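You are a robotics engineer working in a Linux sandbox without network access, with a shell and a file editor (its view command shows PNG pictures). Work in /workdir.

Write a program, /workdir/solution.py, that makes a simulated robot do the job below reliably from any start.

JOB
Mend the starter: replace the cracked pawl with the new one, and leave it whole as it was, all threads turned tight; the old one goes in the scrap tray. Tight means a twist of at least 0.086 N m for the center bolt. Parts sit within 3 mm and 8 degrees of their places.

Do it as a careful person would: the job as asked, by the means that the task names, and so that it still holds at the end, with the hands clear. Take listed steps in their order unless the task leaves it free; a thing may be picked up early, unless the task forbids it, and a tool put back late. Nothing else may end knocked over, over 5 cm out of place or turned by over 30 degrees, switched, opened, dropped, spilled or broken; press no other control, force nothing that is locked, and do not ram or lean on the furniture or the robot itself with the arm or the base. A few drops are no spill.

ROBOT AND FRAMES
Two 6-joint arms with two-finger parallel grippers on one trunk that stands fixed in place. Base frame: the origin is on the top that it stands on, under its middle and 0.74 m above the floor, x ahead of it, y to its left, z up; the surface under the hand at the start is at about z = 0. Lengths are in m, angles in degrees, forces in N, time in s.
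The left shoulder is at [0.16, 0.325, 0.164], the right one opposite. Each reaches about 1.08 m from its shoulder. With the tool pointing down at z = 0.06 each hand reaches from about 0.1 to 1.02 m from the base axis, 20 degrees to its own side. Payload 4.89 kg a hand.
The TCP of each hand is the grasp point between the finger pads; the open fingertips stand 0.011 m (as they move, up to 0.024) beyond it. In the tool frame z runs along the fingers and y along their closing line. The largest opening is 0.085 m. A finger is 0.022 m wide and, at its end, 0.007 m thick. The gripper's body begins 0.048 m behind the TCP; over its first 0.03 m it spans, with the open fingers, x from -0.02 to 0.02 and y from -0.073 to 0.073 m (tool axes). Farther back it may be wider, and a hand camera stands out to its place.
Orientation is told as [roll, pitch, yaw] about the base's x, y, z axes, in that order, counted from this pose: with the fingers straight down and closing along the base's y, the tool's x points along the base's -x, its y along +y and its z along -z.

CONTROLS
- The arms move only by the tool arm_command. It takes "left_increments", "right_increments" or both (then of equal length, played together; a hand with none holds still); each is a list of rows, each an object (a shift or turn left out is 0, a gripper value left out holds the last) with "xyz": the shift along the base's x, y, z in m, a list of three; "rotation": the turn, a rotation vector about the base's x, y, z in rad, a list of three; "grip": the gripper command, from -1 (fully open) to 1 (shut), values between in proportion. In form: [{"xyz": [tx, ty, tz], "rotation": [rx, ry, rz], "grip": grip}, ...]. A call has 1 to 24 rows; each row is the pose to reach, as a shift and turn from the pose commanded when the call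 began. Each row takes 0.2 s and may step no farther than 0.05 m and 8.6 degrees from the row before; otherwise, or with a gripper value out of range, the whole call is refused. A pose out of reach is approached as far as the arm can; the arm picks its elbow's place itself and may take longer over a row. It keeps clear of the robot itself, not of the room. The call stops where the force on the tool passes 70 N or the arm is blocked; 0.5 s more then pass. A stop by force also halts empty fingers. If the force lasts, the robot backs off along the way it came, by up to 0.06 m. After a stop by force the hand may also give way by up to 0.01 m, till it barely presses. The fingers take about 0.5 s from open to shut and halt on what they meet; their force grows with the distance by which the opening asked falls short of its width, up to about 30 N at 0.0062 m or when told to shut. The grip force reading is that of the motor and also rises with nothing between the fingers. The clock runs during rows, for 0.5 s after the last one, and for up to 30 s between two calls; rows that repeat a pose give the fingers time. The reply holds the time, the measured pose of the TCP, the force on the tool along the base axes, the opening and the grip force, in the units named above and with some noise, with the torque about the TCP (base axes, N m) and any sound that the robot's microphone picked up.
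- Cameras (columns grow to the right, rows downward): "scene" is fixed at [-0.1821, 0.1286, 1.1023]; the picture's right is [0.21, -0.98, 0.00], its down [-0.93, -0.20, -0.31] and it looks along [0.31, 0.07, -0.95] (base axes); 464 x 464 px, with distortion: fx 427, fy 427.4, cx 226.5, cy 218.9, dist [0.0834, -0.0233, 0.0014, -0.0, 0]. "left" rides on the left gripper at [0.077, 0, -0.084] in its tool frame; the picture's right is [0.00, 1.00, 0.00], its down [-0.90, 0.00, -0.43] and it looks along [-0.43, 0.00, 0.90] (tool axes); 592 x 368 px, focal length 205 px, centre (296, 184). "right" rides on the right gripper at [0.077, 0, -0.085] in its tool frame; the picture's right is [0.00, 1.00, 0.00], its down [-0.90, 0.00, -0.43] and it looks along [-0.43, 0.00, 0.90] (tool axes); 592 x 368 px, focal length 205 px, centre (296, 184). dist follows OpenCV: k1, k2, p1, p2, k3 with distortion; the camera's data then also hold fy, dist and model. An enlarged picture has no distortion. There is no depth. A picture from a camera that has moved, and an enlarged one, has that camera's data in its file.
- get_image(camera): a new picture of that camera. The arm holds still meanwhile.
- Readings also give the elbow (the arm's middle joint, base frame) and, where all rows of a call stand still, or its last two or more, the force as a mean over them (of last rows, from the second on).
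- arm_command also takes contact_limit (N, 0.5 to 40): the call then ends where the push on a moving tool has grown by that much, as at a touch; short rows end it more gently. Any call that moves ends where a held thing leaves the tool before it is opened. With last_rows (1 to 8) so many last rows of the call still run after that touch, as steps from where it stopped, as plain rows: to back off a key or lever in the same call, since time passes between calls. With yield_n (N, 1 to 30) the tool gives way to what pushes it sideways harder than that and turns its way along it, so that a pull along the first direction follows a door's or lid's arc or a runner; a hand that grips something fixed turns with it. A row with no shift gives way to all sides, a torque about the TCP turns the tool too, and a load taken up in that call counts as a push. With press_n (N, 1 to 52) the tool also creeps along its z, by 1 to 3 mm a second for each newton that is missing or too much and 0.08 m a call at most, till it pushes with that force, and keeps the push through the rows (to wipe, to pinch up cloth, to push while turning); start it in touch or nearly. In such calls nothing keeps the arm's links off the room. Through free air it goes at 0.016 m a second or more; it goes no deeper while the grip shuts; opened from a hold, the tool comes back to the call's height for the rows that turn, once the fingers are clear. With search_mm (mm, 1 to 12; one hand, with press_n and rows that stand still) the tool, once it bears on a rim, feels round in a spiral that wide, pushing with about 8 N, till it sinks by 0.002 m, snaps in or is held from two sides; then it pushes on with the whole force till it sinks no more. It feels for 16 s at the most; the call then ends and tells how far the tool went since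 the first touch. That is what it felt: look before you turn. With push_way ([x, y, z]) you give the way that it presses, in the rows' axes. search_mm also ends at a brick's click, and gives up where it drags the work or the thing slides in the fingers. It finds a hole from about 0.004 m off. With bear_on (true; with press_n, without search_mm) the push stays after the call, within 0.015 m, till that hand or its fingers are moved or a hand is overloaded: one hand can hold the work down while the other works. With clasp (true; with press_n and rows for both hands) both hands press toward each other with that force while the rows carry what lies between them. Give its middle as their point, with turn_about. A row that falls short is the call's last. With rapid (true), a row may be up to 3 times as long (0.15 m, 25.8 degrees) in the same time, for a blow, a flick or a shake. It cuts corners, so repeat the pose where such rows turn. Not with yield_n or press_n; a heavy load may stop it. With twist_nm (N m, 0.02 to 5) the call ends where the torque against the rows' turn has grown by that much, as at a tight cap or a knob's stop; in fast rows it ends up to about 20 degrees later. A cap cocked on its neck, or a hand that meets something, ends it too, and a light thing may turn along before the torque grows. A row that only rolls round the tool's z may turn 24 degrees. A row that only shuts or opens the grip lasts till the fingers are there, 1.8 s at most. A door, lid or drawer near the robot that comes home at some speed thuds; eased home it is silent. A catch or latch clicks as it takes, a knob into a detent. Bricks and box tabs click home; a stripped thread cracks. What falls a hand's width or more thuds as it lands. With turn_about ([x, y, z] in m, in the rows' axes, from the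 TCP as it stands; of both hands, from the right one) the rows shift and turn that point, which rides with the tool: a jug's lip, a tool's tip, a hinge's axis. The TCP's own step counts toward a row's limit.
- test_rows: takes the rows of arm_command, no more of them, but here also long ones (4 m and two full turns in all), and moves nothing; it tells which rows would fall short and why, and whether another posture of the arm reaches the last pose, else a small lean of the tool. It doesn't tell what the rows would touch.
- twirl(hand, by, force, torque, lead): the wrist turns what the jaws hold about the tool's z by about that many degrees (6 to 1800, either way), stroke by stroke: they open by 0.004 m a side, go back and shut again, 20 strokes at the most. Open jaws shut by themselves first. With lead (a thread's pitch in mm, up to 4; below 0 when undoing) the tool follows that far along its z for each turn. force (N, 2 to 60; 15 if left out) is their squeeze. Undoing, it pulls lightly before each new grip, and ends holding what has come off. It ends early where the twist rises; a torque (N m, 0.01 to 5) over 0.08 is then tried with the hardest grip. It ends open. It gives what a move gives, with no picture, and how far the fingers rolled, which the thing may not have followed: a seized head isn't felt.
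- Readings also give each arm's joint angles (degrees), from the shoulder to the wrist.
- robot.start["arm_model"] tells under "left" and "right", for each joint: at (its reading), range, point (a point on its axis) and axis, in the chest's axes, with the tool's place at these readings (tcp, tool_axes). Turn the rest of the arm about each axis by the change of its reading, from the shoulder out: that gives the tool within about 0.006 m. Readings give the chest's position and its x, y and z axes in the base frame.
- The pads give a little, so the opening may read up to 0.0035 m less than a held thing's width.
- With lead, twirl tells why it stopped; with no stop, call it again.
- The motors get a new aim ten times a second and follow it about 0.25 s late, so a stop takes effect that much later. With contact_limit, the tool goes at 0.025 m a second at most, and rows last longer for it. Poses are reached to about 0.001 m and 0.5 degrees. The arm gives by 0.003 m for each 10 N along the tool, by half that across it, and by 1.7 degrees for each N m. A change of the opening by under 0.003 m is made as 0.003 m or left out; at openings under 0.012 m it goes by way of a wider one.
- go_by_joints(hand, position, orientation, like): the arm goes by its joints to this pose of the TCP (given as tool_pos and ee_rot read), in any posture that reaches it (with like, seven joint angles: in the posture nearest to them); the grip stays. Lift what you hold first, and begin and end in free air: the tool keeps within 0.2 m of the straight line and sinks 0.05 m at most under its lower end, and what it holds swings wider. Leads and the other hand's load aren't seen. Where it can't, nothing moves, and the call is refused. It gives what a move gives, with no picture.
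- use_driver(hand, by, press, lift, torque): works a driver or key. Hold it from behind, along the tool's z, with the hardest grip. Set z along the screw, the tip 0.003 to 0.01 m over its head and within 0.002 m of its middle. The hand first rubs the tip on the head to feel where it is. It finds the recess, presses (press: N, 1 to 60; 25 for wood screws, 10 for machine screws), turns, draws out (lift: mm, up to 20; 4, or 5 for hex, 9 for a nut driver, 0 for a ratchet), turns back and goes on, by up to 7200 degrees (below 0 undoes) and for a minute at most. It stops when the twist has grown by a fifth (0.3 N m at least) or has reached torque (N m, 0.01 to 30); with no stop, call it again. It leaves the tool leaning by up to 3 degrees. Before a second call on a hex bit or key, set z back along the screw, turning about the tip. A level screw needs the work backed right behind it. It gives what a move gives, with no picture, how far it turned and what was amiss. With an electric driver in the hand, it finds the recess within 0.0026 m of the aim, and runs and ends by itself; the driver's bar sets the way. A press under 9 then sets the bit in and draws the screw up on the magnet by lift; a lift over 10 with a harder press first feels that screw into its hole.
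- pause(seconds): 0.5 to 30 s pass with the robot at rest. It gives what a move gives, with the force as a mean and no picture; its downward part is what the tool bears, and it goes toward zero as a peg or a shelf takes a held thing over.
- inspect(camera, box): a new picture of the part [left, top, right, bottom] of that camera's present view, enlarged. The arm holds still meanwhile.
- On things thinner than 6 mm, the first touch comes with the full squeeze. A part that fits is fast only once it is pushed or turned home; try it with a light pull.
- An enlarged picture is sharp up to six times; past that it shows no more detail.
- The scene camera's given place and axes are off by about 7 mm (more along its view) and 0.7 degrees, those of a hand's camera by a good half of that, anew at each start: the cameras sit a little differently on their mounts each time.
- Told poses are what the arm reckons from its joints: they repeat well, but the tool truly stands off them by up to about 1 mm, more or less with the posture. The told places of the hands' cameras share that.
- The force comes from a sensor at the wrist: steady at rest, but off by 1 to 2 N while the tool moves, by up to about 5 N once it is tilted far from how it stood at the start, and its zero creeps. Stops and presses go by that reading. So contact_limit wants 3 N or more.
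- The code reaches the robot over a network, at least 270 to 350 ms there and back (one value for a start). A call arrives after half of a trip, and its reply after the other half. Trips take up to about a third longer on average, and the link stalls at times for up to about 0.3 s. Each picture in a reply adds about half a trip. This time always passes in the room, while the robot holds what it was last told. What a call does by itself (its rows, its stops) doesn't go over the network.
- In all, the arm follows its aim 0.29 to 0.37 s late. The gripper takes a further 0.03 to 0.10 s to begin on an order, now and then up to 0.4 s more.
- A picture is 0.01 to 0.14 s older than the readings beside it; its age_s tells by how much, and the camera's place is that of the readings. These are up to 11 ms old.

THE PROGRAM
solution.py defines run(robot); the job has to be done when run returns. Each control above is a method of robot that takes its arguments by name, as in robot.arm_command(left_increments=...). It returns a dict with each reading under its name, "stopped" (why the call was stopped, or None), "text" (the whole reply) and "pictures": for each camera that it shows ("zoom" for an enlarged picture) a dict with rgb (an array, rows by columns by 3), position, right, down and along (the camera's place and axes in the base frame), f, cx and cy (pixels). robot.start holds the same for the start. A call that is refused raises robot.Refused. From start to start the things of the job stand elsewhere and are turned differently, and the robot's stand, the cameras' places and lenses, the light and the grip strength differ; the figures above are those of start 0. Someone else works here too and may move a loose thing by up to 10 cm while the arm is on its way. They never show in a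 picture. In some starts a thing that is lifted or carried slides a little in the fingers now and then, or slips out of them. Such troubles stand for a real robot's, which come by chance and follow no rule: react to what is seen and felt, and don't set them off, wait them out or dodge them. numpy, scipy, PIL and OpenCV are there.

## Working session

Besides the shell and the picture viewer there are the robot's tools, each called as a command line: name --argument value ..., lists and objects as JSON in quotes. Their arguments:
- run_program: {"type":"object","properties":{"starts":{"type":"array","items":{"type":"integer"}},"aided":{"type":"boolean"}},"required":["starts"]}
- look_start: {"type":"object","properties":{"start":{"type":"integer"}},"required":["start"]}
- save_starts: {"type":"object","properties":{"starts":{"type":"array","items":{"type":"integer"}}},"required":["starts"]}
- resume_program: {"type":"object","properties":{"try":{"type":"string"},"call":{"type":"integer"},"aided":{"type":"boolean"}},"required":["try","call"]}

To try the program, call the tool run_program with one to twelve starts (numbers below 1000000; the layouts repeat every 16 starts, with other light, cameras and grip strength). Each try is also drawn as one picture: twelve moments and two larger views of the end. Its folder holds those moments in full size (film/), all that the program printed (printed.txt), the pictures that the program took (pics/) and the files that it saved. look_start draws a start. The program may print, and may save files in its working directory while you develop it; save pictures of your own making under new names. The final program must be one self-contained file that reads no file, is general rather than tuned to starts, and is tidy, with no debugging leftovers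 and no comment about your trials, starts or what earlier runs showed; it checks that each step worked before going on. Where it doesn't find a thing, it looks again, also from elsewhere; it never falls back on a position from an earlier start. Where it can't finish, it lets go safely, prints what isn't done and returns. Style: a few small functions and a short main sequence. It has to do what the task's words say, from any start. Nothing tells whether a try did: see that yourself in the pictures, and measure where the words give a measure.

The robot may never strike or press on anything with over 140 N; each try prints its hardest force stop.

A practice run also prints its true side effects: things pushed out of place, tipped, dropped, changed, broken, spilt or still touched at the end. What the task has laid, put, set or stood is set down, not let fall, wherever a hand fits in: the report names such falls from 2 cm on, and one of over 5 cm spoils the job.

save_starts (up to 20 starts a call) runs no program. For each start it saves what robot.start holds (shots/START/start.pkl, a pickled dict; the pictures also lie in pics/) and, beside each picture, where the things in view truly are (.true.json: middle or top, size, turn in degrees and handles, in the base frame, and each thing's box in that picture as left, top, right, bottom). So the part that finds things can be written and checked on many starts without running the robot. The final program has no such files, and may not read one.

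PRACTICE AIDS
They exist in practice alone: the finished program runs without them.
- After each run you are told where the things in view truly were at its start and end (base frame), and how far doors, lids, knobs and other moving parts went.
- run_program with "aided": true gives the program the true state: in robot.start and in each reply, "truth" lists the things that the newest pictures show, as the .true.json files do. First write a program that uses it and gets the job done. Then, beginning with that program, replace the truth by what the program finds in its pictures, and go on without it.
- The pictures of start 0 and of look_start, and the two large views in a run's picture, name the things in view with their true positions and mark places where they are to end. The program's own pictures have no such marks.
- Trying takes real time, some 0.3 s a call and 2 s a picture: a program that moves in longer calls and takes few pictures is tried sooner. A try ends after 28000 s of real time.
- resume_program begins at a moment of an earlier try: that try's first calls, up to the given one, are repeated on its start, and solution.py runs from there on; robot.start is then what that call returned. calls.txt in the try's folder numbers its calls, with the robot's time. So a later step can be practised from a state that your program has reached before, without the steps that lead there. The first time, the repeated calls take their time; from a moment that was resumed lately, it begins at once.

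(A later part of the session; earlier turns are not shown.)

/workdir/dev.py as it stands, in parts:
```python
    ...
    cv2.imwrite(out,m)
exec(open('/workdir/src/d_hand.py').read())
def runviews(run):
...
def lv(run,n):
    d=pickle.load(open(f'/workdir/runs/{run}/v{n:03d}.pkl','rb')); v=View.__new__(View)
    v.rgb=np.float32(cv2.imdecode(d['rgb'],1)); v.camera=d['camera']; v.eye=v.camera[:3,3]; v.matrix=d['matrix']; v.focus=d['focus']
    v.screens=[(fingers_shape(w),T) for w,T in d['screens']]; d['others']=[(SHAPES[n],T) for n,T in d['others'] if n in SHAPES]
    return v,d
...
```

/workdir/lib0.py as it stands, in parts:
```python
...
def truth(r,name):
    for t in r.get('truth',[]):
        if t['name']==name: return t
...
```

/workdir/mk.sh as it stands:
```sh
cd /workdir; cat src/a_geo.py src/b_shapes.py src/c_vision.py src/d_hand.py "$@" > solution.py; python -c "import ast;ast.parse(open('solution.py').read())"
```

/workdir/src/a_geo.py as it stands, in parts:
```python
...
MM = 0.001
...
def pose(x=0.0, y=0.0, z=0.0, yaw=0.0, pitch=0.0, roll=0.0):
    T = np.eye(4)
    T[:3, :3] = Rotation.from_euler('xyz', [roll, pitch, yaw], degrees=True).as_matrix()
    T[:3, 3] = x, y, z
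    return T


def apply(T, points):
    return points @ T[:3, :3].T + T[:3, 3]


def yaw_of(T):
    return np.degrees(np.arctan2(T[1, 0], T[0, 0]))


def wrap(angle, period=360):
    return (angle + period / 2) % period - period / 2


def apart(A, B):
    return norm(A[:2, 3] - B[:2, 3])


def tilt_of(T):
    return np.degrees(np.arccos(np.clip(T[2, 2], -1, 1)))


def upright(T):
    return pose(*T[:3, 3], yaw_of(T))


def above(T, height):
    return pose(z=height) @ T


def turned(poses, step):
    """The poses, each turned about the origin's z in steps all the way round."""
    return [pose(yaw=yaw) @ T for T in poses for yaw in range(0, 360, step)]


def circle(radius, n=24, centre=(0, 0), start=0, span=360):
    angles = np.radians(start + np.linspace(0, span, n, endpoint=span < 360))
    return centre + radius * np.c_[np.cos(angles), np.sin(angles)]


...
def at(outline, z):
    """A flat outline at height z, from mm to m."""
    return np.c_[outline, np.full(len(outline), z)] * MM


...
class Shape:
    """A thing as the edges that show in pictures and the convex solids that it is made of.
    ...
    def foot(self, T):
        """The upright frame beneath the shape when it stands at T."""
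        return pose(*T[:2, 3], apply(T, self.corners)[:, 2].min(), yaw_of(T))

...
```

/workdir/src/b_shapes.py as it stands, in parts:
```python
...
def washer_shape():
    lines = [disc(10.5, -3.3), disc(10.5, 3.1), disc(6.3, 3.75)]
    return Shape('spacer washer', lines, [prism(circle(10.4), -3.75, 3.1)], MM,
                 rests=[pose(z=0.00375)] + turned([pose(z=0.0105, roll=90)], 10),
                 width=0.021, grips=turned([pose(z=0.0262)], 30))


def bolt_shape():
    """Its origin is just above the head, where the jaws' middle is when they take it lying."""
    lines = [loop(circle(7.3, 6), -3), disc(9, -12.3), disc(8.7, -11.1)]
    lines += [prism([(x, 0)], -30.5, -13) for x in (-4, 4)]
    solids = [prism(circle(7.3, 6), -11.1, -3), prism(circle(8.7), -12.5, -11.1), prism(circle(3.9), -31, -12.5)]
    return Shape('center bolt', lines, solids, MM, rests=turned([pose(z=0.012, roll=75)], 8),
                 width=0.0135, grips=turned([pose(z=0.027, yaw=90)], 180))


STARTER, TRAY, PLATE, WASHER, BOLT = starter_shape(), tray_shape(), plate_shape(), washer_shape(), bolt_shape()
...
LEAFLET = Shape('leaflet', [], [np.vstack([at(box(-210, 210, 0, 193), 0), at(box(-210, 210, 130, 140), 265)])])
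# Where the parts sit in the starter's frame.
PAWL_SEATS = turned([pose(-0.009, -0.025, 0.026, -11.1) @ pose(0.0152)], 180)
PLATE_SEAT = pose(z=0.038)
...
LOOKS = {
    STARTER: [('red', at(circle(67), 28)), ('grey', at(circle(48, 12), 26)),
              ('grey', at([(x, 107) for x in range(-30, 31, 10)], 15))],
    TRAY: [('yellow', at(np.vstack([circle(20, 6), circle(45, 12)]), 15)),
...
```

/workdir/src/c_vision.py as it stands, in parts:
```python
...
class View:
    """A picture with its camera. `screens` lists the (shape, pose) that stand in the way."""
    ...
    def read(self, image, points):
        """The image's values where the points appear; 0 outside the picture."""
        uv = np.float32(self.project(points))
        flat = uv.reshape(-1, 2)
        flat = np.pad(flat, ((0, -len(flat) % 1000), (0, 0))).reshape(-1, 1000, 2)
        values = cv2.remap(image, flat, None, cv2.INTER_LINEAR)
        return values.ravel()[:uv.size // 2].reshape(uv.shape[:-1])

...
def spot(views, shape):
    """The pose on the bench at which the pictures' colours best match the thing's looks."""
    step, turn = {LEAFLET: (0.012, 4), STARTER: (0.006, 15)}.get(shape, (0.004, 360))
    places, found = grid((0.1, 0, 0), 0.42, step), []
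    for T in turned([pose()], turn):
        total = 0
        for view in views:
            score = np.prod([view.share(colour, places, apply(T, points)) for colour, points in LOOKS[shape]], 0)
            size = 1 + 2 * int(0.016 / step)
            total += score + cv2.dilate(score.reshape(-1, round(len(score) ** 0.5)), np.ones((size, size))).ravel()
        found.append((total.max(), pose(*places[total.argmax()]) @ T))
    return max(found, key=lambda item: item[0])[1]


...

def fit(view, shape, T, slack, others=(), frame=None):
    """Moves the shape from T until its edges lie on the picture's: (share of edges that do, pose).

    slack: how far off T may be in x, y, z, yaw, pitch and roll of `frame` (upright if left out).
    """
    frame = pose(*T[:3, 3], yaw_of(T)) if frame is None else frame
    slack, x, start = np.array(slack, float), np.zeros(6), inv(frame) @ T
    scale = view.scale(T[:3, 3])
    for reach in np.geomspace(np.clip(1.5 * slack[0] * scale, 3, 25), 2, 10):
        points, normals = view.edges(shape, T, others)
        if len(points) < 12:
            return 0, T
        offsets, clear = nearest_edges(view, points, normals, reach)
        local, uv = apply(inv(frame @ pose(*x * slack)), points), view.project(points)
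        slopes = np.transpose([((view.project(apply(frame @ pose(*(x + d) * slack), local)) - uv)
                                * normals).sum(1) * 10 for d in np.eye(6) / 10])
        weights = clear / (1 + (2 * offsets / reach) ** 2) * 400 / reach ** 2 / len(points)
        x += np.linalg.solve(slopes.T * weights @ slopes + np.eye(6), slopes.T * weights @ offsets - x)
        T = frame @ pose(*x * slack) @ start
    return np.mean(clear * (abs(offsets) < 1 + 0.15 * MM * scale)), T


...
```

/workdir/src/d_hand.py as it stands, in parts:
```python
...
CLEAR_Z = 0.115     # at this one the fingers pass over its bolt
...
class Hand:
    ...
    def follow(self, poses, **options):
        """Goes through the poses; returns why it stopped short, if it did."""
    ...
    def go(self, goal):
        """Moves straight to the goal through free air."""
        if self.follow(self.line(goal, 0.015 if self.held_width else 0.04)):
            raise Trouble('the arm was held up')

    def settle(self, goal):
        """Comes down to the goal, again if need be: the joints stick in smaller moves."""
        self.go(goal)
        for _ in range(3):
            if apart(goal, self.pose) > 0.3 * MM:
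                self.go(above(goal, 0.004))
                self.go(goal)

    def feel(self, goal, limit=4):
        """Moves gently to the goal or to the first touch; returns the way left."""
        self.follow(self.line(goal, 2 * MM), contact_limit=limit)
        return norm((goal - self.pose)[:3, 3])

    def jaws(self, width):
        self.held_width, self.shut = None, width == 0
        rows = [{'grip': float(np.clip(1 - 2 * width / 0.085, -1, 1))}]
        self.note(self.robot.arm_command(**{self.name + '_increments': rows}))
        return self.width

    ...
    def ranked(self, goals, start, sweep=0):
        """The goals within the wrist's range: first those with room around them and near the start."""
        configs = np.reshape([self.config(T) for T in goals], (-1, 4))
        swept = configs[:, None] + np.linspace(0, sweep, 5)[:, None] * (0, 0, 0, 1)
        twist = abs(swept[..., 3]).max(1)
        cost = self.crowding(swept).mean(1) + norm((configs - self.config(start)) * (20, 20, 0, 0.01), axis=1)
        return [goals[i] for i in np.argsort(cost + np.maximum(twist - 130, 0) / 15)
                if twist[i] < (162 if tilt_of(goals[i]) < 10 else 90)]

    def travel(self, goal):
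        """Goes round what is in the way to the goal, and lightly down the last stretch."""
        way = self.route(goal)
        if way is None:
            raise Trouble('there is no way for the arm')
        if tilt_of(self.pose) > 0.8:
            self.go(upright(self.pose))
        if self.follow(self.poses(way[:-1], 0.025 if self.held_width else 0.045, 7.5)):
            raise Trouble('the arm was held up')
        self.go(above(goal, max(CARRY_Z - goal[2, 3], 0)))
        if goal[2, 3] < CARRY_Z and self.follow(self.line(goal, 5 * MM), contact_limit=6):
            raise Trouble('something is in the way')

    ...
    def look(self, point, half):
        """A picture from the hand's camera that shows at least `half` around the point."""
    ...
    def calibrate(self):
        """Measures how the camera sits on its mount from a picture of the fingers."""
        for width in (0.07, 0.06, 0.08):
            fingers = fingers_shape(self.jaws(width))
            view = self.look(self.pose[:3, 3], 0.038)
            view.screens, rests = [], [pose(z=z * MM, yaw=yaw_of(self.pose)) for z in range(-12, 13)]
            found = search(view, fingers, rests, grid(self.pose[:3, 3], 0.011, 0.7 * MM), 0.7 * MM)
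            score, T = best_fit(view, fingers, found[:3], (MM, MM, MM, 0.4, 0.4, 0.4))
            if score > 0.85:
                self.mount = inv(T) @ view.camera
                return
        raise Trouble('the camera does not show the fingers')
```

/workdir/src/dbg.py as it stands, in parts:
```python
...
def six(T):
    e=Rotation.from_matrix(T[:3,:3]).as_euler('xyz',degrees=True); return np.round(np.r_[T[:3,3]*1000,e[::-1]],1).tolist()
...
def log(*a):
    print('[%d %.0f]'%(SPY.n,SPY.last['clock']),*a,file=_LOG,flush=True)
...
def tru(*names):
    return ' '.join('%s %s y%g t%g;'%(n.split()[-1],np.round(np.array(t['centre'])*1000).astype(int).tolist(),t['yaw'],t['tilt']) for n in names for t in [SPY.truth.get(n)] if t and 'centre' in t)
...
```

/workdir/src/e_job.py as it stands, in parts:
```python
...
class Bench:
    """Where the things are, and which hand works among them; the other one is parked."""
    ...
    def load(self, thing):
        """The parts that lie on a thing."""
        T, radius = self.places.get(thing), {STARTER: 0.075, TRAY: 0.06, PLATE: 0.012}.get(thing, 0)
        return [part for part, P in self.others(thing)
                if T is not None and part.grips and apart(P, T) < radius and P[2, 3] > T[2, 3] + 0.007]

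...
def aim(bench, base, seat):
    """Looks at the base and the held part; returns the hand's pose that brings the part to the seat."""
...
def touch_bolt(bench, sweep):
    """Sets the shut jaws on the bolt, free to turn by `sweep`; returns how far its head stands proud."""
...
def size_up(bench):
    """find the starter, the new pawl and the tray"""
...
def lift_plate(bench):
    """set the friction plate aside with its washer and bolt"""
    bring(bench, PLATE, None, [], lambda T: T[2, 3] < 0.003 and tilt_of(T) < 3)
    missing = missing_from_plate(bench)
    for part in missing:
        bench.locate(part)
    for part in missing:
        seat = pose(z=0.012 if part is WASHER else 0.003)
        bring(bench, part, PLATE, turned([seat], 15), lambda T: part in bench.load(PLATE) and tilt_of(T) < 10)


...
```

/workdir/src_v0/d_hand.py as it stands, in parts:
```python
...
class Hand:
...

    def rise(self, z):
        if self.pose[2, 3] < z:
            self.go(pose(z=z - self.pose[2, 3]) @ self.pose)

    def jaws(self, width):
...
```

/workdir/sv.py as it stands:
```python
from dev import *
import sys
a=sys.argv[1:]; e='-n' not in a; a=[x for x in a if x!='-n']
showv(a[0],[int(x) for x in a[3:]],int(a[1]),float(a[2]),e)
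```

View /workdir/runs/028_start44/film.png

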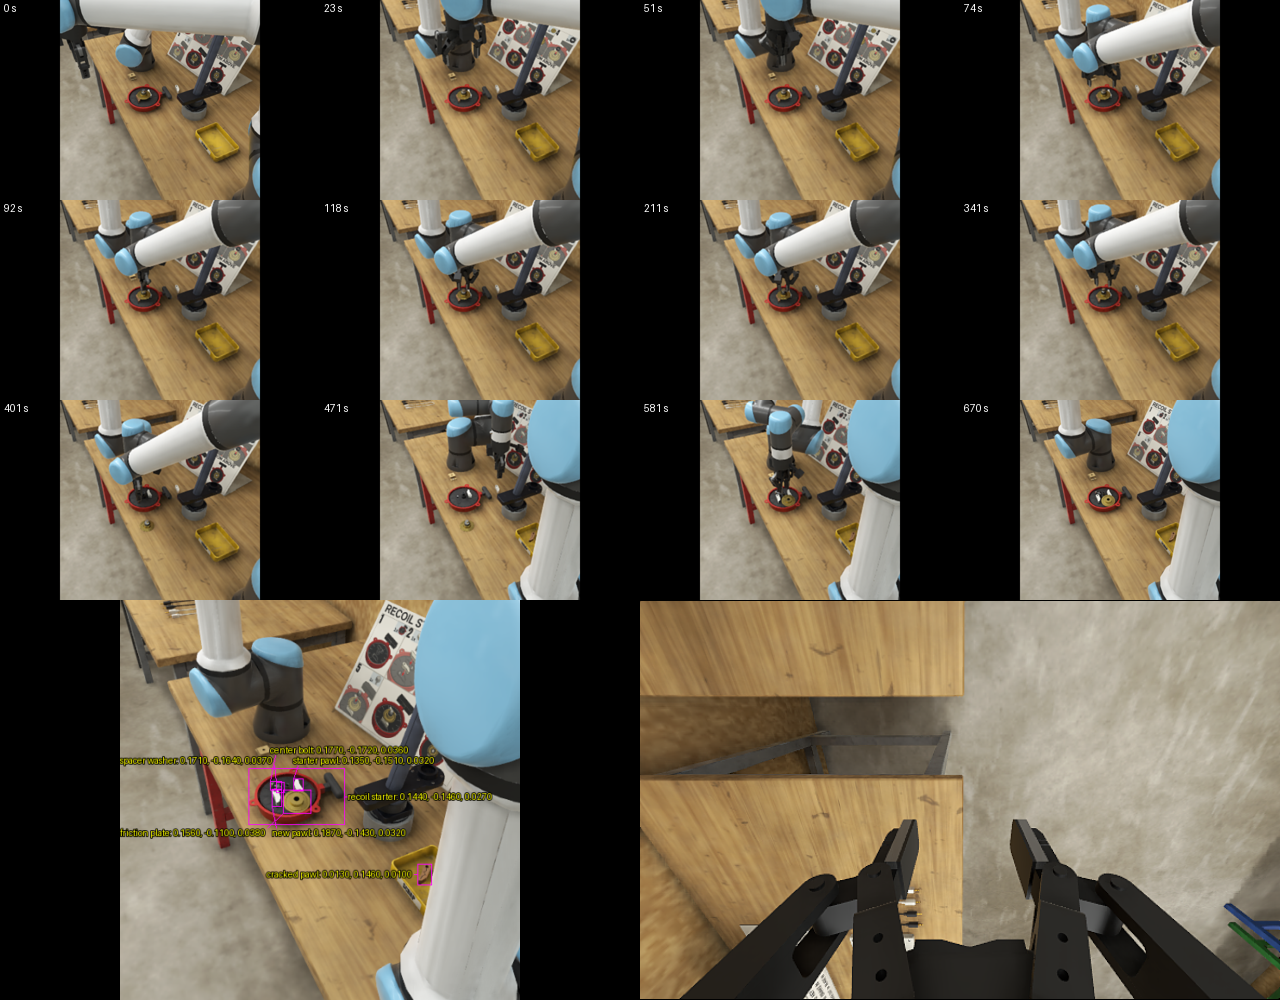

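```bash
cd /workdir; for k in 37 38 41; do grep -B5 -A5 TROUBLE runs/028_start$k/log.txt | grep -v 'force on the tool ch' | sed 's/best_fit //; s/friction //; s/, / /g' | cut -c1-175; echo; done; for k in 33 34 35 37 38 40 41 42 44 45 46 47; do grep -m1 'jaws' runs/028_start$k/log.txt | awk -v k=$k '{printf "%s:%s ",k,$6}'; done; python sv.py 028_start44 2 1 28 31 30 32 -n
```

```text
[269 497] route NONE left [19.9 -141.0 24.4 71.4] 
[273 497] route NONE left [19.9 -141.0 24.4 -108.6] 
[277 514] travel left [269.8 860.3 329.7 89.8] tw 9 crowd 0.0 
[285 530] travel right [20.2 -140.9 47.0 71.3] tw 1 crowd 0.0 
[287 531] v22 new pawl 0.12 [26.7 -143.9 6.1 153.3 0.1 0.1] | pawl [-28 -108 6] y168 t0; 
[287 531] TROUBLE the new pawl is not where it was bolt [190 75 15] y0 t0; washer [190 75 15] y-148 t0; plate [190 75 6] y-148 t0; pawl [-28 -108 6] y168 t0; pawl [118 -191 10
[290 536] ===== fit_new_pawl
[295 543] travel right [55.1 -140.9 124.6 0.3] tw -62 crowd 0.0 
[297 544] v23 new pawl 0.93 [-27.7 -105.2 6.0 157.2 -0.0 -0.1] | pawl [-28 -108 6] y168 t0; 
[304 558] travel right [-27.9 -105.0 46.2 67.3] tw -14 crowd 2.9 
[306 559] v24 new pawl 0.97 [-27.5 -105.5 6.0 157.1 -0.0 -0.1] | pawl [-28 -108 6] y168 t0; 

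[182 425] ===== fit_new_pawl
[188 437] travel left [105.3 -65.7 125.1 -59.8] tw 9 crowd 4.8 
[190 438] v20 new pawl 0.95 [88.3 -42.6 6.0 -109.5 0.0 -0.1] | pawl [90 -43 6] y-98 t0; 
[197 452] travel left [88.8 -42.8 46.7 160.4] tw -130 crowd 16.7 
[199 454] v21 new pawl 0.14 [81.8 -40.6 6.0 -99.7 0.0 -0.1] | pawl [48 -78 6] y-105 t0; 
[199 454] TROUBLE the new pawl is not where it was bolt [220 -60 15] y-139 t0; washer [220 -60 15] y57 t0; plate [220 -61 6] y57 t0; pawl [48 -78 6] y-105 t0; pawl [13 147 10]
[202 458] ===== fit_new_pawl
[207 465] travel left [88.5 -78.2 125.3 -89.8] tw -19 crowd 3.0 
[209 466] v22 new pawl 0.98 [45.8 -77.7 6.1 -116.6 -0.0 0.0] | pawl [48 -78 6] y-105 t0; 
[216 480] travel left [45.9 -77.6 46.5 153.1] tw -131 crowd 23.7 
[218 481] v23 new pawl 0.91 [45.8 -77.6 6.1 -116.7 -0.0 -0.1] | pawl [48 -78 6] y-105 t0; 

[257 557] jaws 14.8 gf 36.1 
[261 563] feel left 0.6 at [175.2 -105.0 28.6 -149.4 -0.3 0.2] F [-0.3 -0.3 -0.5] 
[262 565] jaws 29.6 gf 35.7 
[263 568] feel left 0.3 at [174.9 -104.8 50.4 -149.4 -0.2 0.1] F [-0.4 -0.8 -2.0] 
[265 570]    stop: stopped in row 4 (left hand): the held thing left the tool; the commanded pose is now the measured one
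[265 570] TROUBLE a part slipped out of the fingers bolt [174 -104 15] y-53 t0; washer [173 -103 15] y154 t0; plate [175 -104 6] y157 t0; pawl [82 -149 32] y110 t0; pawl [15 1
[268 574] ===== refit_plate
[273 579] travel left [111.9 -137.9 124.9 -150.1] tw -79 crowd 0.0 
[275 581] v27 plate 1.00 [174.9 -103.8 -0.4 1.8 0.1 0.0] | plate [175 -104 6] y157 t0; 
[282 590] travel left [175.1 -104.1 49.9 -148.1] tw -85 crowd 0.0 
[284 591] v28 plate 0.95 [175.1 -104.0 -0.5 1.9 0.2 -0.2] | plate [175 -104 6] y157 t0; 

33:27.7 34:23.1 35:21.4 37:26.2 38:32.7 40:27.8 41:35.6 42:38.4 44:33.7 45:38.5 46:33.9 47:31.2 
```

View /workdir/m.png

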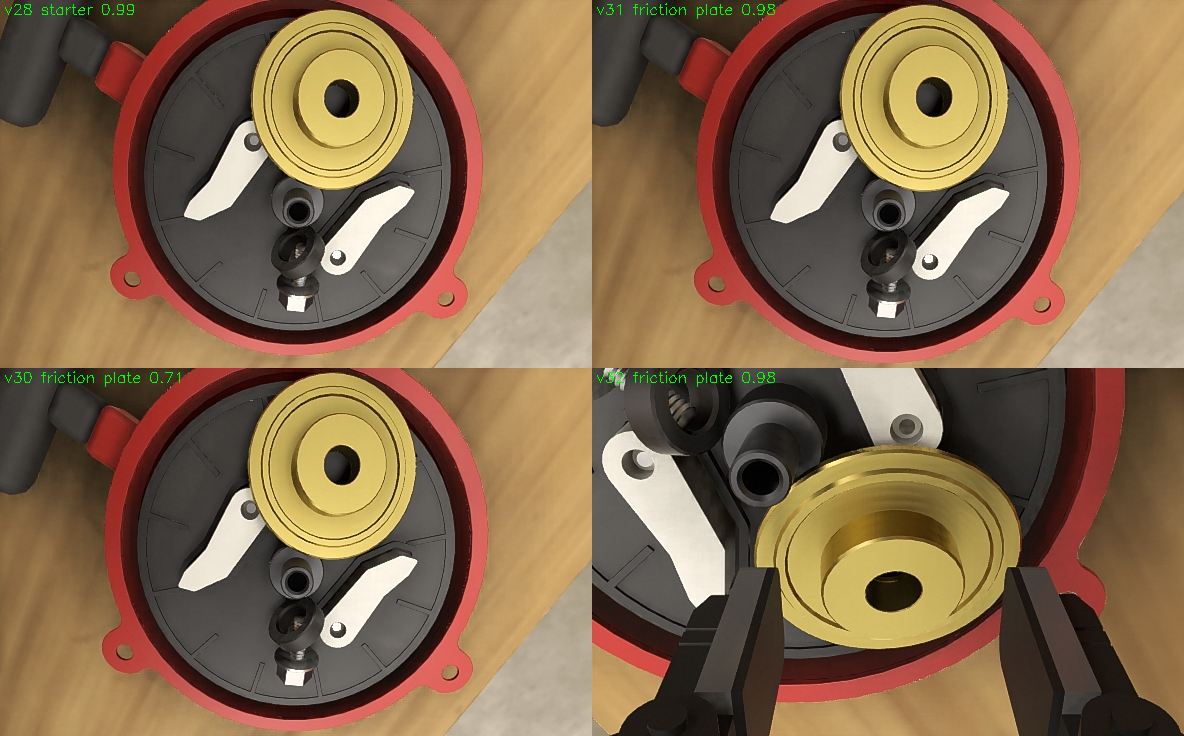

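```bash
cd /workdir; cat > e9.py <<'E'
def flats(bench,sweep,steps,limit=0.5):
    touch_bolt(bench,sweep); hand=bench.hand; top=hand.aim
    hand.look(top[:3,3],0.03)
    yaw=yaw_of(top)+wrap(SPY.truth['center bolt']['yaw']-yaw_of(top),60); top=pose(*top[:3,3],yaw)
    hand.go(above(top,0.004)); hand.jaws(0.02); hand.feel(above(top,-0.006)); hand.jaws(0)
    tq=lambda: hand.reply[hand.name+'_torque'][2]
    z0=tq(); hand.follow([hand.aim]*12,press_n=18,bear_on=True); out=[round(tq()-z0,2)]; y0=yaw_of(hand.pose)
    log('pressed',six(hand.pose),hand.reply[hand.name+'_force'])
    for s in steps:
        hand.follow([hand.aim@pose(yaw=s)],press_n=18,bear_on=True); out.append('%.0f:%.2f'%(wrap(yaw_of(hand.pose)-y0),tq()-z0))
        if abs(tq()-z0)>limit: break
    hand.jaws(0.024); hand.go(pose(*top[:2,3],CLEAR_Z,yaw_of(hand.pose))); hand.look(top[:3,3],0.03)
    log('CURVE',*out,tru('center bolt','recoil starter'))
def clutch(bench,gap):
    touch_bolt(bench,-180); hand=bench.hand; top=hand.aim
    if gap:
        hand.go(above(top,0.004)); hand.jaws(gap); hand.feel(above(top,-0.004))
    z0=hand.reply[hand.name+'_torque'][2]; hand.follow([hand.aim]*14,press_n=30,bear_on=True); out=[]
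    for i in range(5):
        hand.follow([hand.aim@pose(yaw=y) for y in np.linspace(0,-30,5)],press_n=30,bear_on=True)
        out.append('%.2f%s'%(hand.reply[hand.name+'_torque'][2]-z0,hand.reply[hand.name+'_force']))
    hand.go(pose(*top[:2,3],CLEAR_Z,yaw_of(hand.pose))); hand.look(top[:3,3],0.03)
    log('CURVE clutch',gap,*out,tru('center bolt','recoil starter'))
def exp(robot):
    bench=Bench(robot); size_up(bench)
    flats(bench,60,[1.5]*14)
    clutch(bench,0)
    flats(bench,60,[1.5]*14)
    clutch(bench,0.007)
    flats(bench,60,[1.5]*14)
    flats(bench,-120,[-2]*50)
E
sh mk.sh src/e_job.py src/dbg.py e9.py
```

```text
(no output)
```

run_program --starts '[33,42,35]' --aided true

```text
start 33: the program ran to its end; ended at 359 s after 260 calls; force stops 0; side effects: none; picture: runs/029_start33/film.png
truly, at the start (base frame, m): recoil starter middle [0.16, 0.223, 0.027], turned -66.0 degrees; friction plate middle [0.145, 0.216, 0.044], turned -66.0 degrees; electrical tape roll middle [0.529, -0.03, 0.57], turned -87.0 degrees; recoil starter leaflet middle [0.451, 0.035, 0.133], turned -83.0 degrees; silicone spray can middle [0.529, 0.47, 0.661], turned -86.0 degrees; oil filter middle [0.529, -0.24, 0.601], turned -92.0 degrees
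truly, at the end (base frame, m): recoil starter middle [0.159, 0.227, 0.027], turned -66.0 degrees; starter pawl middle [0.166, 0.236, 0.032], turned 114.0 degrees; friction plate middle [0.144, 0.22, 0.044], turned -67.0 degrees; spacer washer middle [0.144, 0.22, 0.054], turned -68.0 degrees; center bolt middle [0.144, 0.22, 0.053], turned -87.0 degrees; cracked pawl middle [0.123, 0.205, 0.032], turned -66.0 degrees; scrap top [0.135, -0.22, 0.004], turned -90.0 degrees; recoil starter leaflet middle [0.451, 0.035, 0.133], turned -83.0 degrees
end 358.1 cpu 13

start 42: the program ran to its end; ended at 385 s after 258 calls; force stops 0; side effects: none; picture: runs/029_start42/film.png
truly, at the start (base frame, m): recoil starter middle [0.043, 0.2, 0.027], turned -88.0 degrees; new pawl middle [-0.122, 0.089, 0.006], turned 129.0 degrees; friction plate middle [0.026, 0.2, 0.044], turned -88.0 degrees; spacer washer middle [0.026, 0.2, 0.054], turned -88.0 degrees; center bolt middle [0.026, 0.2, 0.053], turned -88.0 degrees; cracked pawl middle [0.001, 0.193, 0.032], turned -88.0 degrees; scrap top [0.035, -0.17, 0.004], turned -90.0 degrees; recoil starter leaflet middle [0.319, 0.152, 0.133], turned -108.0 degrees; scrap tray middle [0.035, -0.17, 0.015], turned -90.0 degrees
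truly, at the end (base frame, m): recoil starter middle [0.039, 0.207, 0.027], turned -91.0 degrees; new pawl middle [-0.122, 0.089, 0.006], turned 129.0 degrees; starter pawl middle [0.048, 0.212, 0.032], turned 89.0 degrees; friction plate middle [0.022, 0.207, 0.044], turned -92.0 degrees; spacer washer middle [0.022, 0.207, 0.054], turned -92.0 degrees; center bolt middle [0.022, 0.207, 0.053], turned -123.0 degrees; cracked pawl middle [-0.004, 0.201, 0.032], turned -91.0 degrees; scrap top [0.035, -0.17, 0.004], turned -90.0 degrees; recoil starter leaflet middle [0.319, 0.152, 0.133], turned -108.0 degrees; scrap tray middle [0.035, -0.17, 0.015], turned -90.0 degrees
end 384.3 cpu 14

start 35: the program ran to its end; ended at 231 s after 151 calls; force stops 0; side effects: none; picture: runs/029_start35/film.png
truly, at the start (base frame, m): recoil starter middle [0.058, -0.179, 0.027], turned 91.0 degrees; new pawl middle [0.116, -0.036, 0.006], turned 61.0 degrees; starter pawl middle [0.049, -0.185, 0.032], turned -89.0 degrees; friction plate middle [0.074, -0.179, 0.044], turned 91.0 degrees; spacer washer middle [0.074, -0.179, 0.054], turned 91.0 degrees; center bolt middle [0.074, -0.179, 0.053], turned 91.0 degrees; cracked pawl middle [0.1, -0.173, 0.032], turned 91.0 degrees; scrap top [0.015, 0.17, 0.004], turned 90.0 degrees
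truly, at the end (base frame, m): recoil starter middle [0.059, -0.181, 0.027], turned 91.0 degrees; new pawl middle [0.116, -0.036, 0.006], turned 61.0 degrees; starter pawl middle [0.05, -0.187, 0.032], turned -89.0 degrees; friction plate middle [0.075, -0.18, 0.044], turned 92.0 degrees; spacer washer middle [0.075, -0.181, 0.054], turned 92.0 degrees; center bolt middle [0.075, -0.18, 0.053], turned 61.0 degrees; cracked pawl middle [0.101, -0.174, 0.032], turned 91.0 degrees; scrap top [0.015, 0.17, 0.004], turned 90.0 degrees; recoil starter leaflet middle [-0.18, -0.23, 0.133], turned 88.0 degrees; scrap tray middle [0.015, 0.17, 0.015], turned 90.0 degrees
CRASH and.look(top[:3,3],0.03)
    ~~~~~~~^^^^^^^^^^^^^^^^^^^^^^^^^^^^^^^^^^^^^^^^^^^^
  File "solution.py", line 453, in go
    raise Trouble('the arm was held up')
<run_path>.Trouble: the arm was held up

end 230.9 cpu 12
```

```bash
cd /workdir; for k in 33 42 35; do echo $k; grep -e CURVE -e SOUND -e Error runs/029_start$k/log.txt | sed 's/, / /g' | cut -c1-600; done
```

```text
33
[77 118] CURVE 0.0 1:-0.12 3:-0.09 4:-0.09 6:-0.09 7:-0.07 8:-0.06 10:-0.06 12:-0.06 13:-0.04 15:-0.01 16:-0.03 18:-0.04 19:-0.05 20:-0.02 bolt [145 217 53] y-46 t0; starter [160 224 27] y-66 t0;
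[97 151] CURVE clutch 0 0.07[-1.2 -2.8 27.1] 0.07[-1.7 -3.7 28.3] 0.09[0.1 -2.0 30.7] 0.06[-1.2 -6.9 31.2] 0.06[1.8 -3.1 28.9] bolt [145 217 53] y-82 t0; starter [160 224 27] y-66 t0;
[132 194] CURVE -0.02 1:-0.15 3:-0.20 4:-0.23 6:-0.21 7:-0.25 9:-0.21 10:-0.21 12:-0.14 13:-0.18 15:-0.16 16:-0.16 18:-0.16 19:-0.14 21:-0.14 bolt [145 218 53] y-64 t0; starter [160 225 27] y-66 t0;
[154 230] CURVE clutch 0.007 0.06[0.9 -8.1 31.0] 0.07[-3.6 -8.2 30.0] 0.04[1.6 -0.5 29.2] 0.08[8.9 -2.1 30.9] 0.10[8.4 -6.9 30.4] bolt [144 219 53] y-79 t0; starter [160 225 27] y-66 t0;
[189 273] CURVE -0.01 1:-0.11 3:-0.20 4:-0.17 6:-0.26 7:-0.21 9:-0.16 10:-0.17 12:-0.18 13:-0.12 15:-0.14 16:-0.12 18:-0.12 19:-0.10 21:-0.10 bolt [145 219 53] y-61 t0; starter [160 226 27] y-66 t0;
[260 358] CURVE -0.04 -2:0.06 -4:0.09 -6:0.09 -7:0.12 -10:0.14 -11:0.12 -14:0.17 -16:0.19 -18:0.21 -19:0.21 -21:0.28 -23:0.21 -25:0.19 -27:0.20 -29:0.21 -31:0.21 -33:0.16 -36:0.16 -38:0.17 -40:0.06 -41:0.14 -44:0.12 -45:0.11 -47:0.10 -50:0.10 -52:0.08 -54:0.08 -56:0.07 -58:0.05 -60:-0.03 -62:0.03 -64:-0.01 -66:0.00 -68:-0.03 -70:-0.04 -72:-0.07 -74:-0.08 -76:-0.08 -78:-0.12 -80:-0.05 -82:0.04 -83:0.11 -86:0.21 -87:0.23 -89:0.21 -91:0.23 -93:0.21 -96:0.18 -97:0.17 -100:0.16 bolt [144 220 53] y-87 t0; starter [159 227 27] y-66 t0;
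42
[76 122] CURVE 0.0 1:-0.11 3:-0.11 4:-0.08 6:-0.09 7:-0.08 9:-0.06 10:-0.04 12:-0.06 13:-0.05 15:-0.05 16:-0.03 18:-0.05 19:-0.05 21:-0.02 bolt [26 201 53] y-67 t0; starter [43 201 27] y-88 t0;
[95 156] CURVE clutch 0 0.16[-1.5 -7.9 29.0] 0.18[1.3 -6.4 30.8] 0.17[0.5 -6.7 28.9] 0.18[1.4 -5.8 28.4] 0.18[1.8 -8.6 30.4] bolt [26 201 53] y-105 t0; starter [43 202 27] y-88 t0;
[130 204] CURVE -0.02 1:-0.21 2:-0.24 4:-0.27 5:-0.25 7:-0.24 8:-0.20 10:-0.25 11:-0.19 13:-0.25 14:-0.19 16:-0.18 18:-0.16 19:-0.14 20:-0.13 bolt [26 202 53] y-87 t0; starter [43 202 27] y-88 t0;
[152 242] CURVE clutch 0.007 0.15[2.7 -5.1 29.9] 0.09[3.7 1.5 26.7] 0.18[8.4 -1.5 29.2] 0.18[10.5 -4.6 32.0] 0.22[9.6 -8.4 30.3] bolt [24 203 53] y-115 t0; starter [40 204 27] y-89 t0;
[187 290] CURVE 0.01 1:-0.16 3:-0.20 4:-0.28 5:-0.27 7:-0.28 8:-0.37 10:-0.28 12:-0.30 13:-0.29 14:-0.26 16:-0.26 17:-0.26 19:-0.24 21:-0.25 bolt [24 204 53] y-106 t0; starter [40 205 27] y-87 t0;
[258 384] CURVE -0.02 -2:0.16 -3:0.23 -5:0.28 -8:0.31 -9:0.33 -12:0.29 -13:0.31 -16:0.28 -17:0.23 -20:0.29 -22:0.24 -23:0.25 -26:0.23 -28:0.22 -30:0.20 -32:0.19 -34:0.18 -36:0.18 -38:0.19 -40:0.16 -42:0.16 -44:0.10 -46:0.10 -48:0.10 -50:0.07 -52:0.08 -54:0.07 -56:0.04 -58:0.00 -60:-0.02 -62:-0.02 -64:-0.03 -66:0.07 -68:0.21 -69:0.26 -71:0.35 -73:0.38 -75:0.39 -77:0.36 -79:0.37 -81:0.37 -83:0.36 -85:0.35 -88:0.39 -89:0.32 -91:0.31 -94:0.27 -96:0.29 -98:0.26 -99:0.26 bolt [22 207 53] y-123 t0; starter [39 207 27] y-91 t0;
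35
[77 122] CURVE 0.03 1:-0.07 3:-0.08 4:-0.09 6:-0.07 7:-0.08 9:-0.05 10:-0.06 12:-0.06 13:-0.04 15:-0.01 17:-0.03 18:-0.05 19:-0.02 21:-0.01 bolt [74 -179 53] y111 t0; starter [58 -179 27] y91 t0;
[96 151] CURVE clutch 0 0.16[-3.2 5.8 28.2] 0.15[-3.9 5.4 30.0] 0.14[-4.7 2.6 27.5] 0.14[-5.5 3.3 29.7] 0.14[-5.1 2.6 29.3] bolt [75 -179 53] y75 t0; starter [58 -180 27] y91 t0;
[131 195] CURVE -0.01 1:-0.06 2:-0.13 4:-0.17 5:-0.20 7:-0.15 8:-0.17 10:-0.17 11:-0.21 13:-0.15 14:-0.14 16:-0.13 17:-0.12 19:-0.09 20:-0.10 bolt [75 -180 53] y92 t0; starter [58 -181 27] y91 t0;
```

```bash
cd /workdir; cp -r src src_v1; cat dev.py | head -50; python - <<'E'
def edit(p,pairs):
    s=open(p).read()
    for a,b in pairs:
        assert s.count(a)==1,(a,s.count(a)); s=s.replace(a,b)
    open(p,'w').write(s)
edit('src/a_geo.py',[('''        """The upright frame beneath the shape when it stands at T."""
''','''        """The frame beneath the shape when it lies at T: upright, unless the shape merely leans."""
        if 5 < tilt_of(T) < 32:
            return T @ pose(z=self.corners[:, 2].min())
''')])
edit('src/b_shapes.py',[
("rests=[pose(z=0.00375)] + turned([pose(z=0.0105, roll=90)], 10),",
 "rests=[pose(z=0.00375)] + turned([pose(z=0.0105, roll=roll) for roll in (35, 65, 90)], 12),"),
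("    return Shape('center bolt', lines, solids, MM, rests=turned([pose(z=0.012, roll=75)], 8),",
 "    faces = [pose(z=0.012, roll=75), pose(z=0.0085, roll=90), pose(z=0.006, roll=105)]\n    return Shape('center bolt', lines, solids, MM, rests=turned(faces, 8),"),
("PAWL_SEATS = turned([pose(-0.009, -0.025, 0.026, -11.1) @ pose(0.0152)], 180)",
 "PAWL_SEAT = pose(-0.009, -0.025, 0.026, -11.1) @ pose(0.0152)"),
('''('grey', at(circle(48, 12), 26)),
              ('grey', at([(x, 107) for x in range(-30, 31, 10)], 15))],''',"('grey', at(circle(48, 12), 26))],"),
])
edit('src/c_vision.py',[
("step, turn = {LEAFLET: (0.012, 4), STARTER: (0.006, 15)}.get(shape, (0.004, 360))","step, turn = (0.012, 4) if shape is LEAFLET else (0.004, 360)"),
('''def fit(view, shape, T, slack, others=(), frame=None):''','''def fit(view, shape, T, slack, others=()):'''),
("in x, y, z, yaw, pitch and roll of `frame` (upright if left out).","in x, y, z, yaw, pitch and roll."),
("frame = pose(*T[:3, 3], yaw_of(T)) if frame is None else frame","frame = upright(T)"),
])
edit('src/d_hand.py',[
("(162 if tilt_of(goals[i]) < 10 else 90)","(162 if tilt_of(goals[i]) < 35 else 90)"),
('''        if tilt_of(self.pose) > 0.8:
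            self.go(upright(self.pose))
''','''        if tilt_of(self.pose) > 0.8:
            self.rise(0.06)
            self.go(upright(self.pose))
'''),
('''    def settle(self, goal):''','''    def rise(self, z):
        self.go(above(self.pose, max(z - self.pose[2, 3], 0)))

    def settle(self, goal):'''),
])
E
sh mk.sh src/e_job.py; cat > t12.py <<'E'
from dev import *
import pickle,glob
for r in sorted(glob.glob('runs/028_start*')):
    d=pickle.load(open(r+'/state_slacken_bolt.pkl','rb')); views=[]
    for rgb,cam,m,f in d['views']:
        v=View.__new__(View); v.rgb=np.float32(rgb); v.camera=cam; v.eye=cam[:3,3]; v.matrix=m; v.focus=f; v.screens=[]; views.append(v)
    S=d['places']['starter']
    print(r[-7:],[round(apart(spot(vs,STARTER),S)*1000) for vs in (views[:1],views)],end=' ')
    e=pickle.load(open(r+'/v002.pkl','rb')); v=lv(r[5:],2); v=v[0] if isinstance(v,tuple) else v
    toes=np.array([apply(S@seat,np.array([0.017,0.001,0.012])) for seat in turned([PAWL_SEAT],60)])
    print(np.round(v.read(cv2.blur(v.rgb[...,2],(5,5)),toes)))
E
python t12.py
```

```text
import json,glob,pickle,time
exec(''.join(open('/workdir/src/'+f).read() for f in ['a_geo.py','b_shapes.py','c_vision.py']))
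np.set_printoptions(precision=4,suppress=True,linewidth=160)
def load(f):
    f=f.replace('.png','').replace('.json','')
    c=json.load(open(f+'.json')); c['rgb']=cv2.imread(f+'.png')[:,:,::-1].copy()
    if 'dist' in c:
        K=np.array([[c['f'],0,c['cx']-.5],[0,c['fy'],c['cy']-.5],[0,0,1]]); c['rgb']=cv2.undistort(c['rgb'],K,np.array(c['dist']))
    return c
def things(i):
    th={}
    for f in glob.glob(f'/workdir/shots/{i}/pics/*.true.json'):
        for t in json.load(open(f))['things']: th[t['name']]=t
    return th
def six(T):
    e=Rotation.from_matrix(T[:3,:3]).as_euler('xyz',degrees=True); return np.round(np.r_[T[:3,3]*1000,e[::-1]],2)
def draw(view,items,z=2,others=()):
    im=cv2.resize(view.rgb[:,:,::-1].astype('uint8'),None,fx=z,fy=z,interpolation=cv2.INTER_CUBIC)
    for sh,T in items:
        p,n=view.edges(sh,T,[o for o in list(items)+list(others) if o[1] is not T])
        if not len(p): continue
        o,c=nearest_edges(view,p,n,2)
        for (u,v),oo,cc in zip(view.project(p),o,c): cv2.circle(im,(int((u+.5)*z),int((v+.5)*z)),1,(0,255,0) if cc>.5 and abs(oo)<1.3 else (255,0,255),-1)
    return im
def mont(ims,cols,out='/workdir/m.png'):
    h=max(i.shape[0] for i in ims); w=max(i.shape[1] for i in ims); m=np.zeros(((len(ims)+cols-1)//cols*h,cols*w,3),np.uint8)
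    for k,i in enumerate(ims): m[k//cols*h:k//cols*h+i.shape[0],k%cols*w:k%cols*w+i.shape[1]]=i
    cv2.imwrite(out,m)
exec(open('/workdir/src/d_hand.py').read())
def runviews(run):
    log=json.load(open(f'/workdir/{run}/views.json')); by={v['sum']:v for v in log.values()}; out=[]
    for f in sorted(glob.glob(f'/workdir/{run}/pics/*png')):
        p=load(f); q=by.get(int(p['rgb'].sum()))
        if q: out.append((f.split('/')[-1][:3],p,pose(*q['pos'],*q['rot'][::-1]),q['w']))
    return out
SHAPES={s.name:s for s in list(globals().values()) if isinstance(s,Shape)}
def lv(run,n):
    d=pickle.load(open(f'/workdir/runs/{run}/v{n:03d}.pkl','rb')); v=View.__new__(View)
    v.rgb=np.float32(cv2.imdecode(d['rgb'],1)); v.camera=d['camera']; v.eye=v.camera[:3,3]; v.matrix=d['matrix']; v.focus=d['focus']
    v.screens=[(fingers_shape(w),T) for w,T in d['screens']]; d['others']=[(SHAPES[n],T) for n,T in d['others'] if n in SHAPES]
    return v,d
def showv(run,ns,cols=3,z=1,edges=True):
    ims=[]
    for n in ns:
        v,d=lv(run,n); im=draw(v,[(SHAPES[d['shape']],d['T'])] if edges and d['shape'] in SHAPES else [],z,d['others'])
        cv2.putText(im,'v%d %s %.2f'%(n,d['shape'],d['score']),(4,14),0,0.5,(0,255,0),1); ims.append(im)
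    mont(ims,cols)
start33 [46, 5] [ 72.  59.  52. 212.  75.  84.]
start34 [4, 1] [ 83.  72.  48. 238.  69. 126.]
start35 [7, 3] [ 61.  64.  41. 173.  44.  79.]
start37 [17, 6] [ 73.  54.  47. 206.  59.  79.]
start38 [14, 4] [ 47.  31.  23. 140.  65.  57.]
start40 [4, 3] [ 74.  66.  63. 221.  60.  70.]
start41 [16, 5] [ 61.  46.  28. 191.  71. 108.]
start42 [10, 4] [ 87.  69.  60. 235.  79.  98.]
start44 [15, 5] [ 79.  70.  52. 208.  91.  79.]
start45 [6, 1] [ 22. 157.  32.  88.  54.  48.]
start46 [8, 3] [ 80.  67.  28. 216.  63. 117.]
start47 [5, 3] [ 66.  61.  51. 212.  77.  80.]
```

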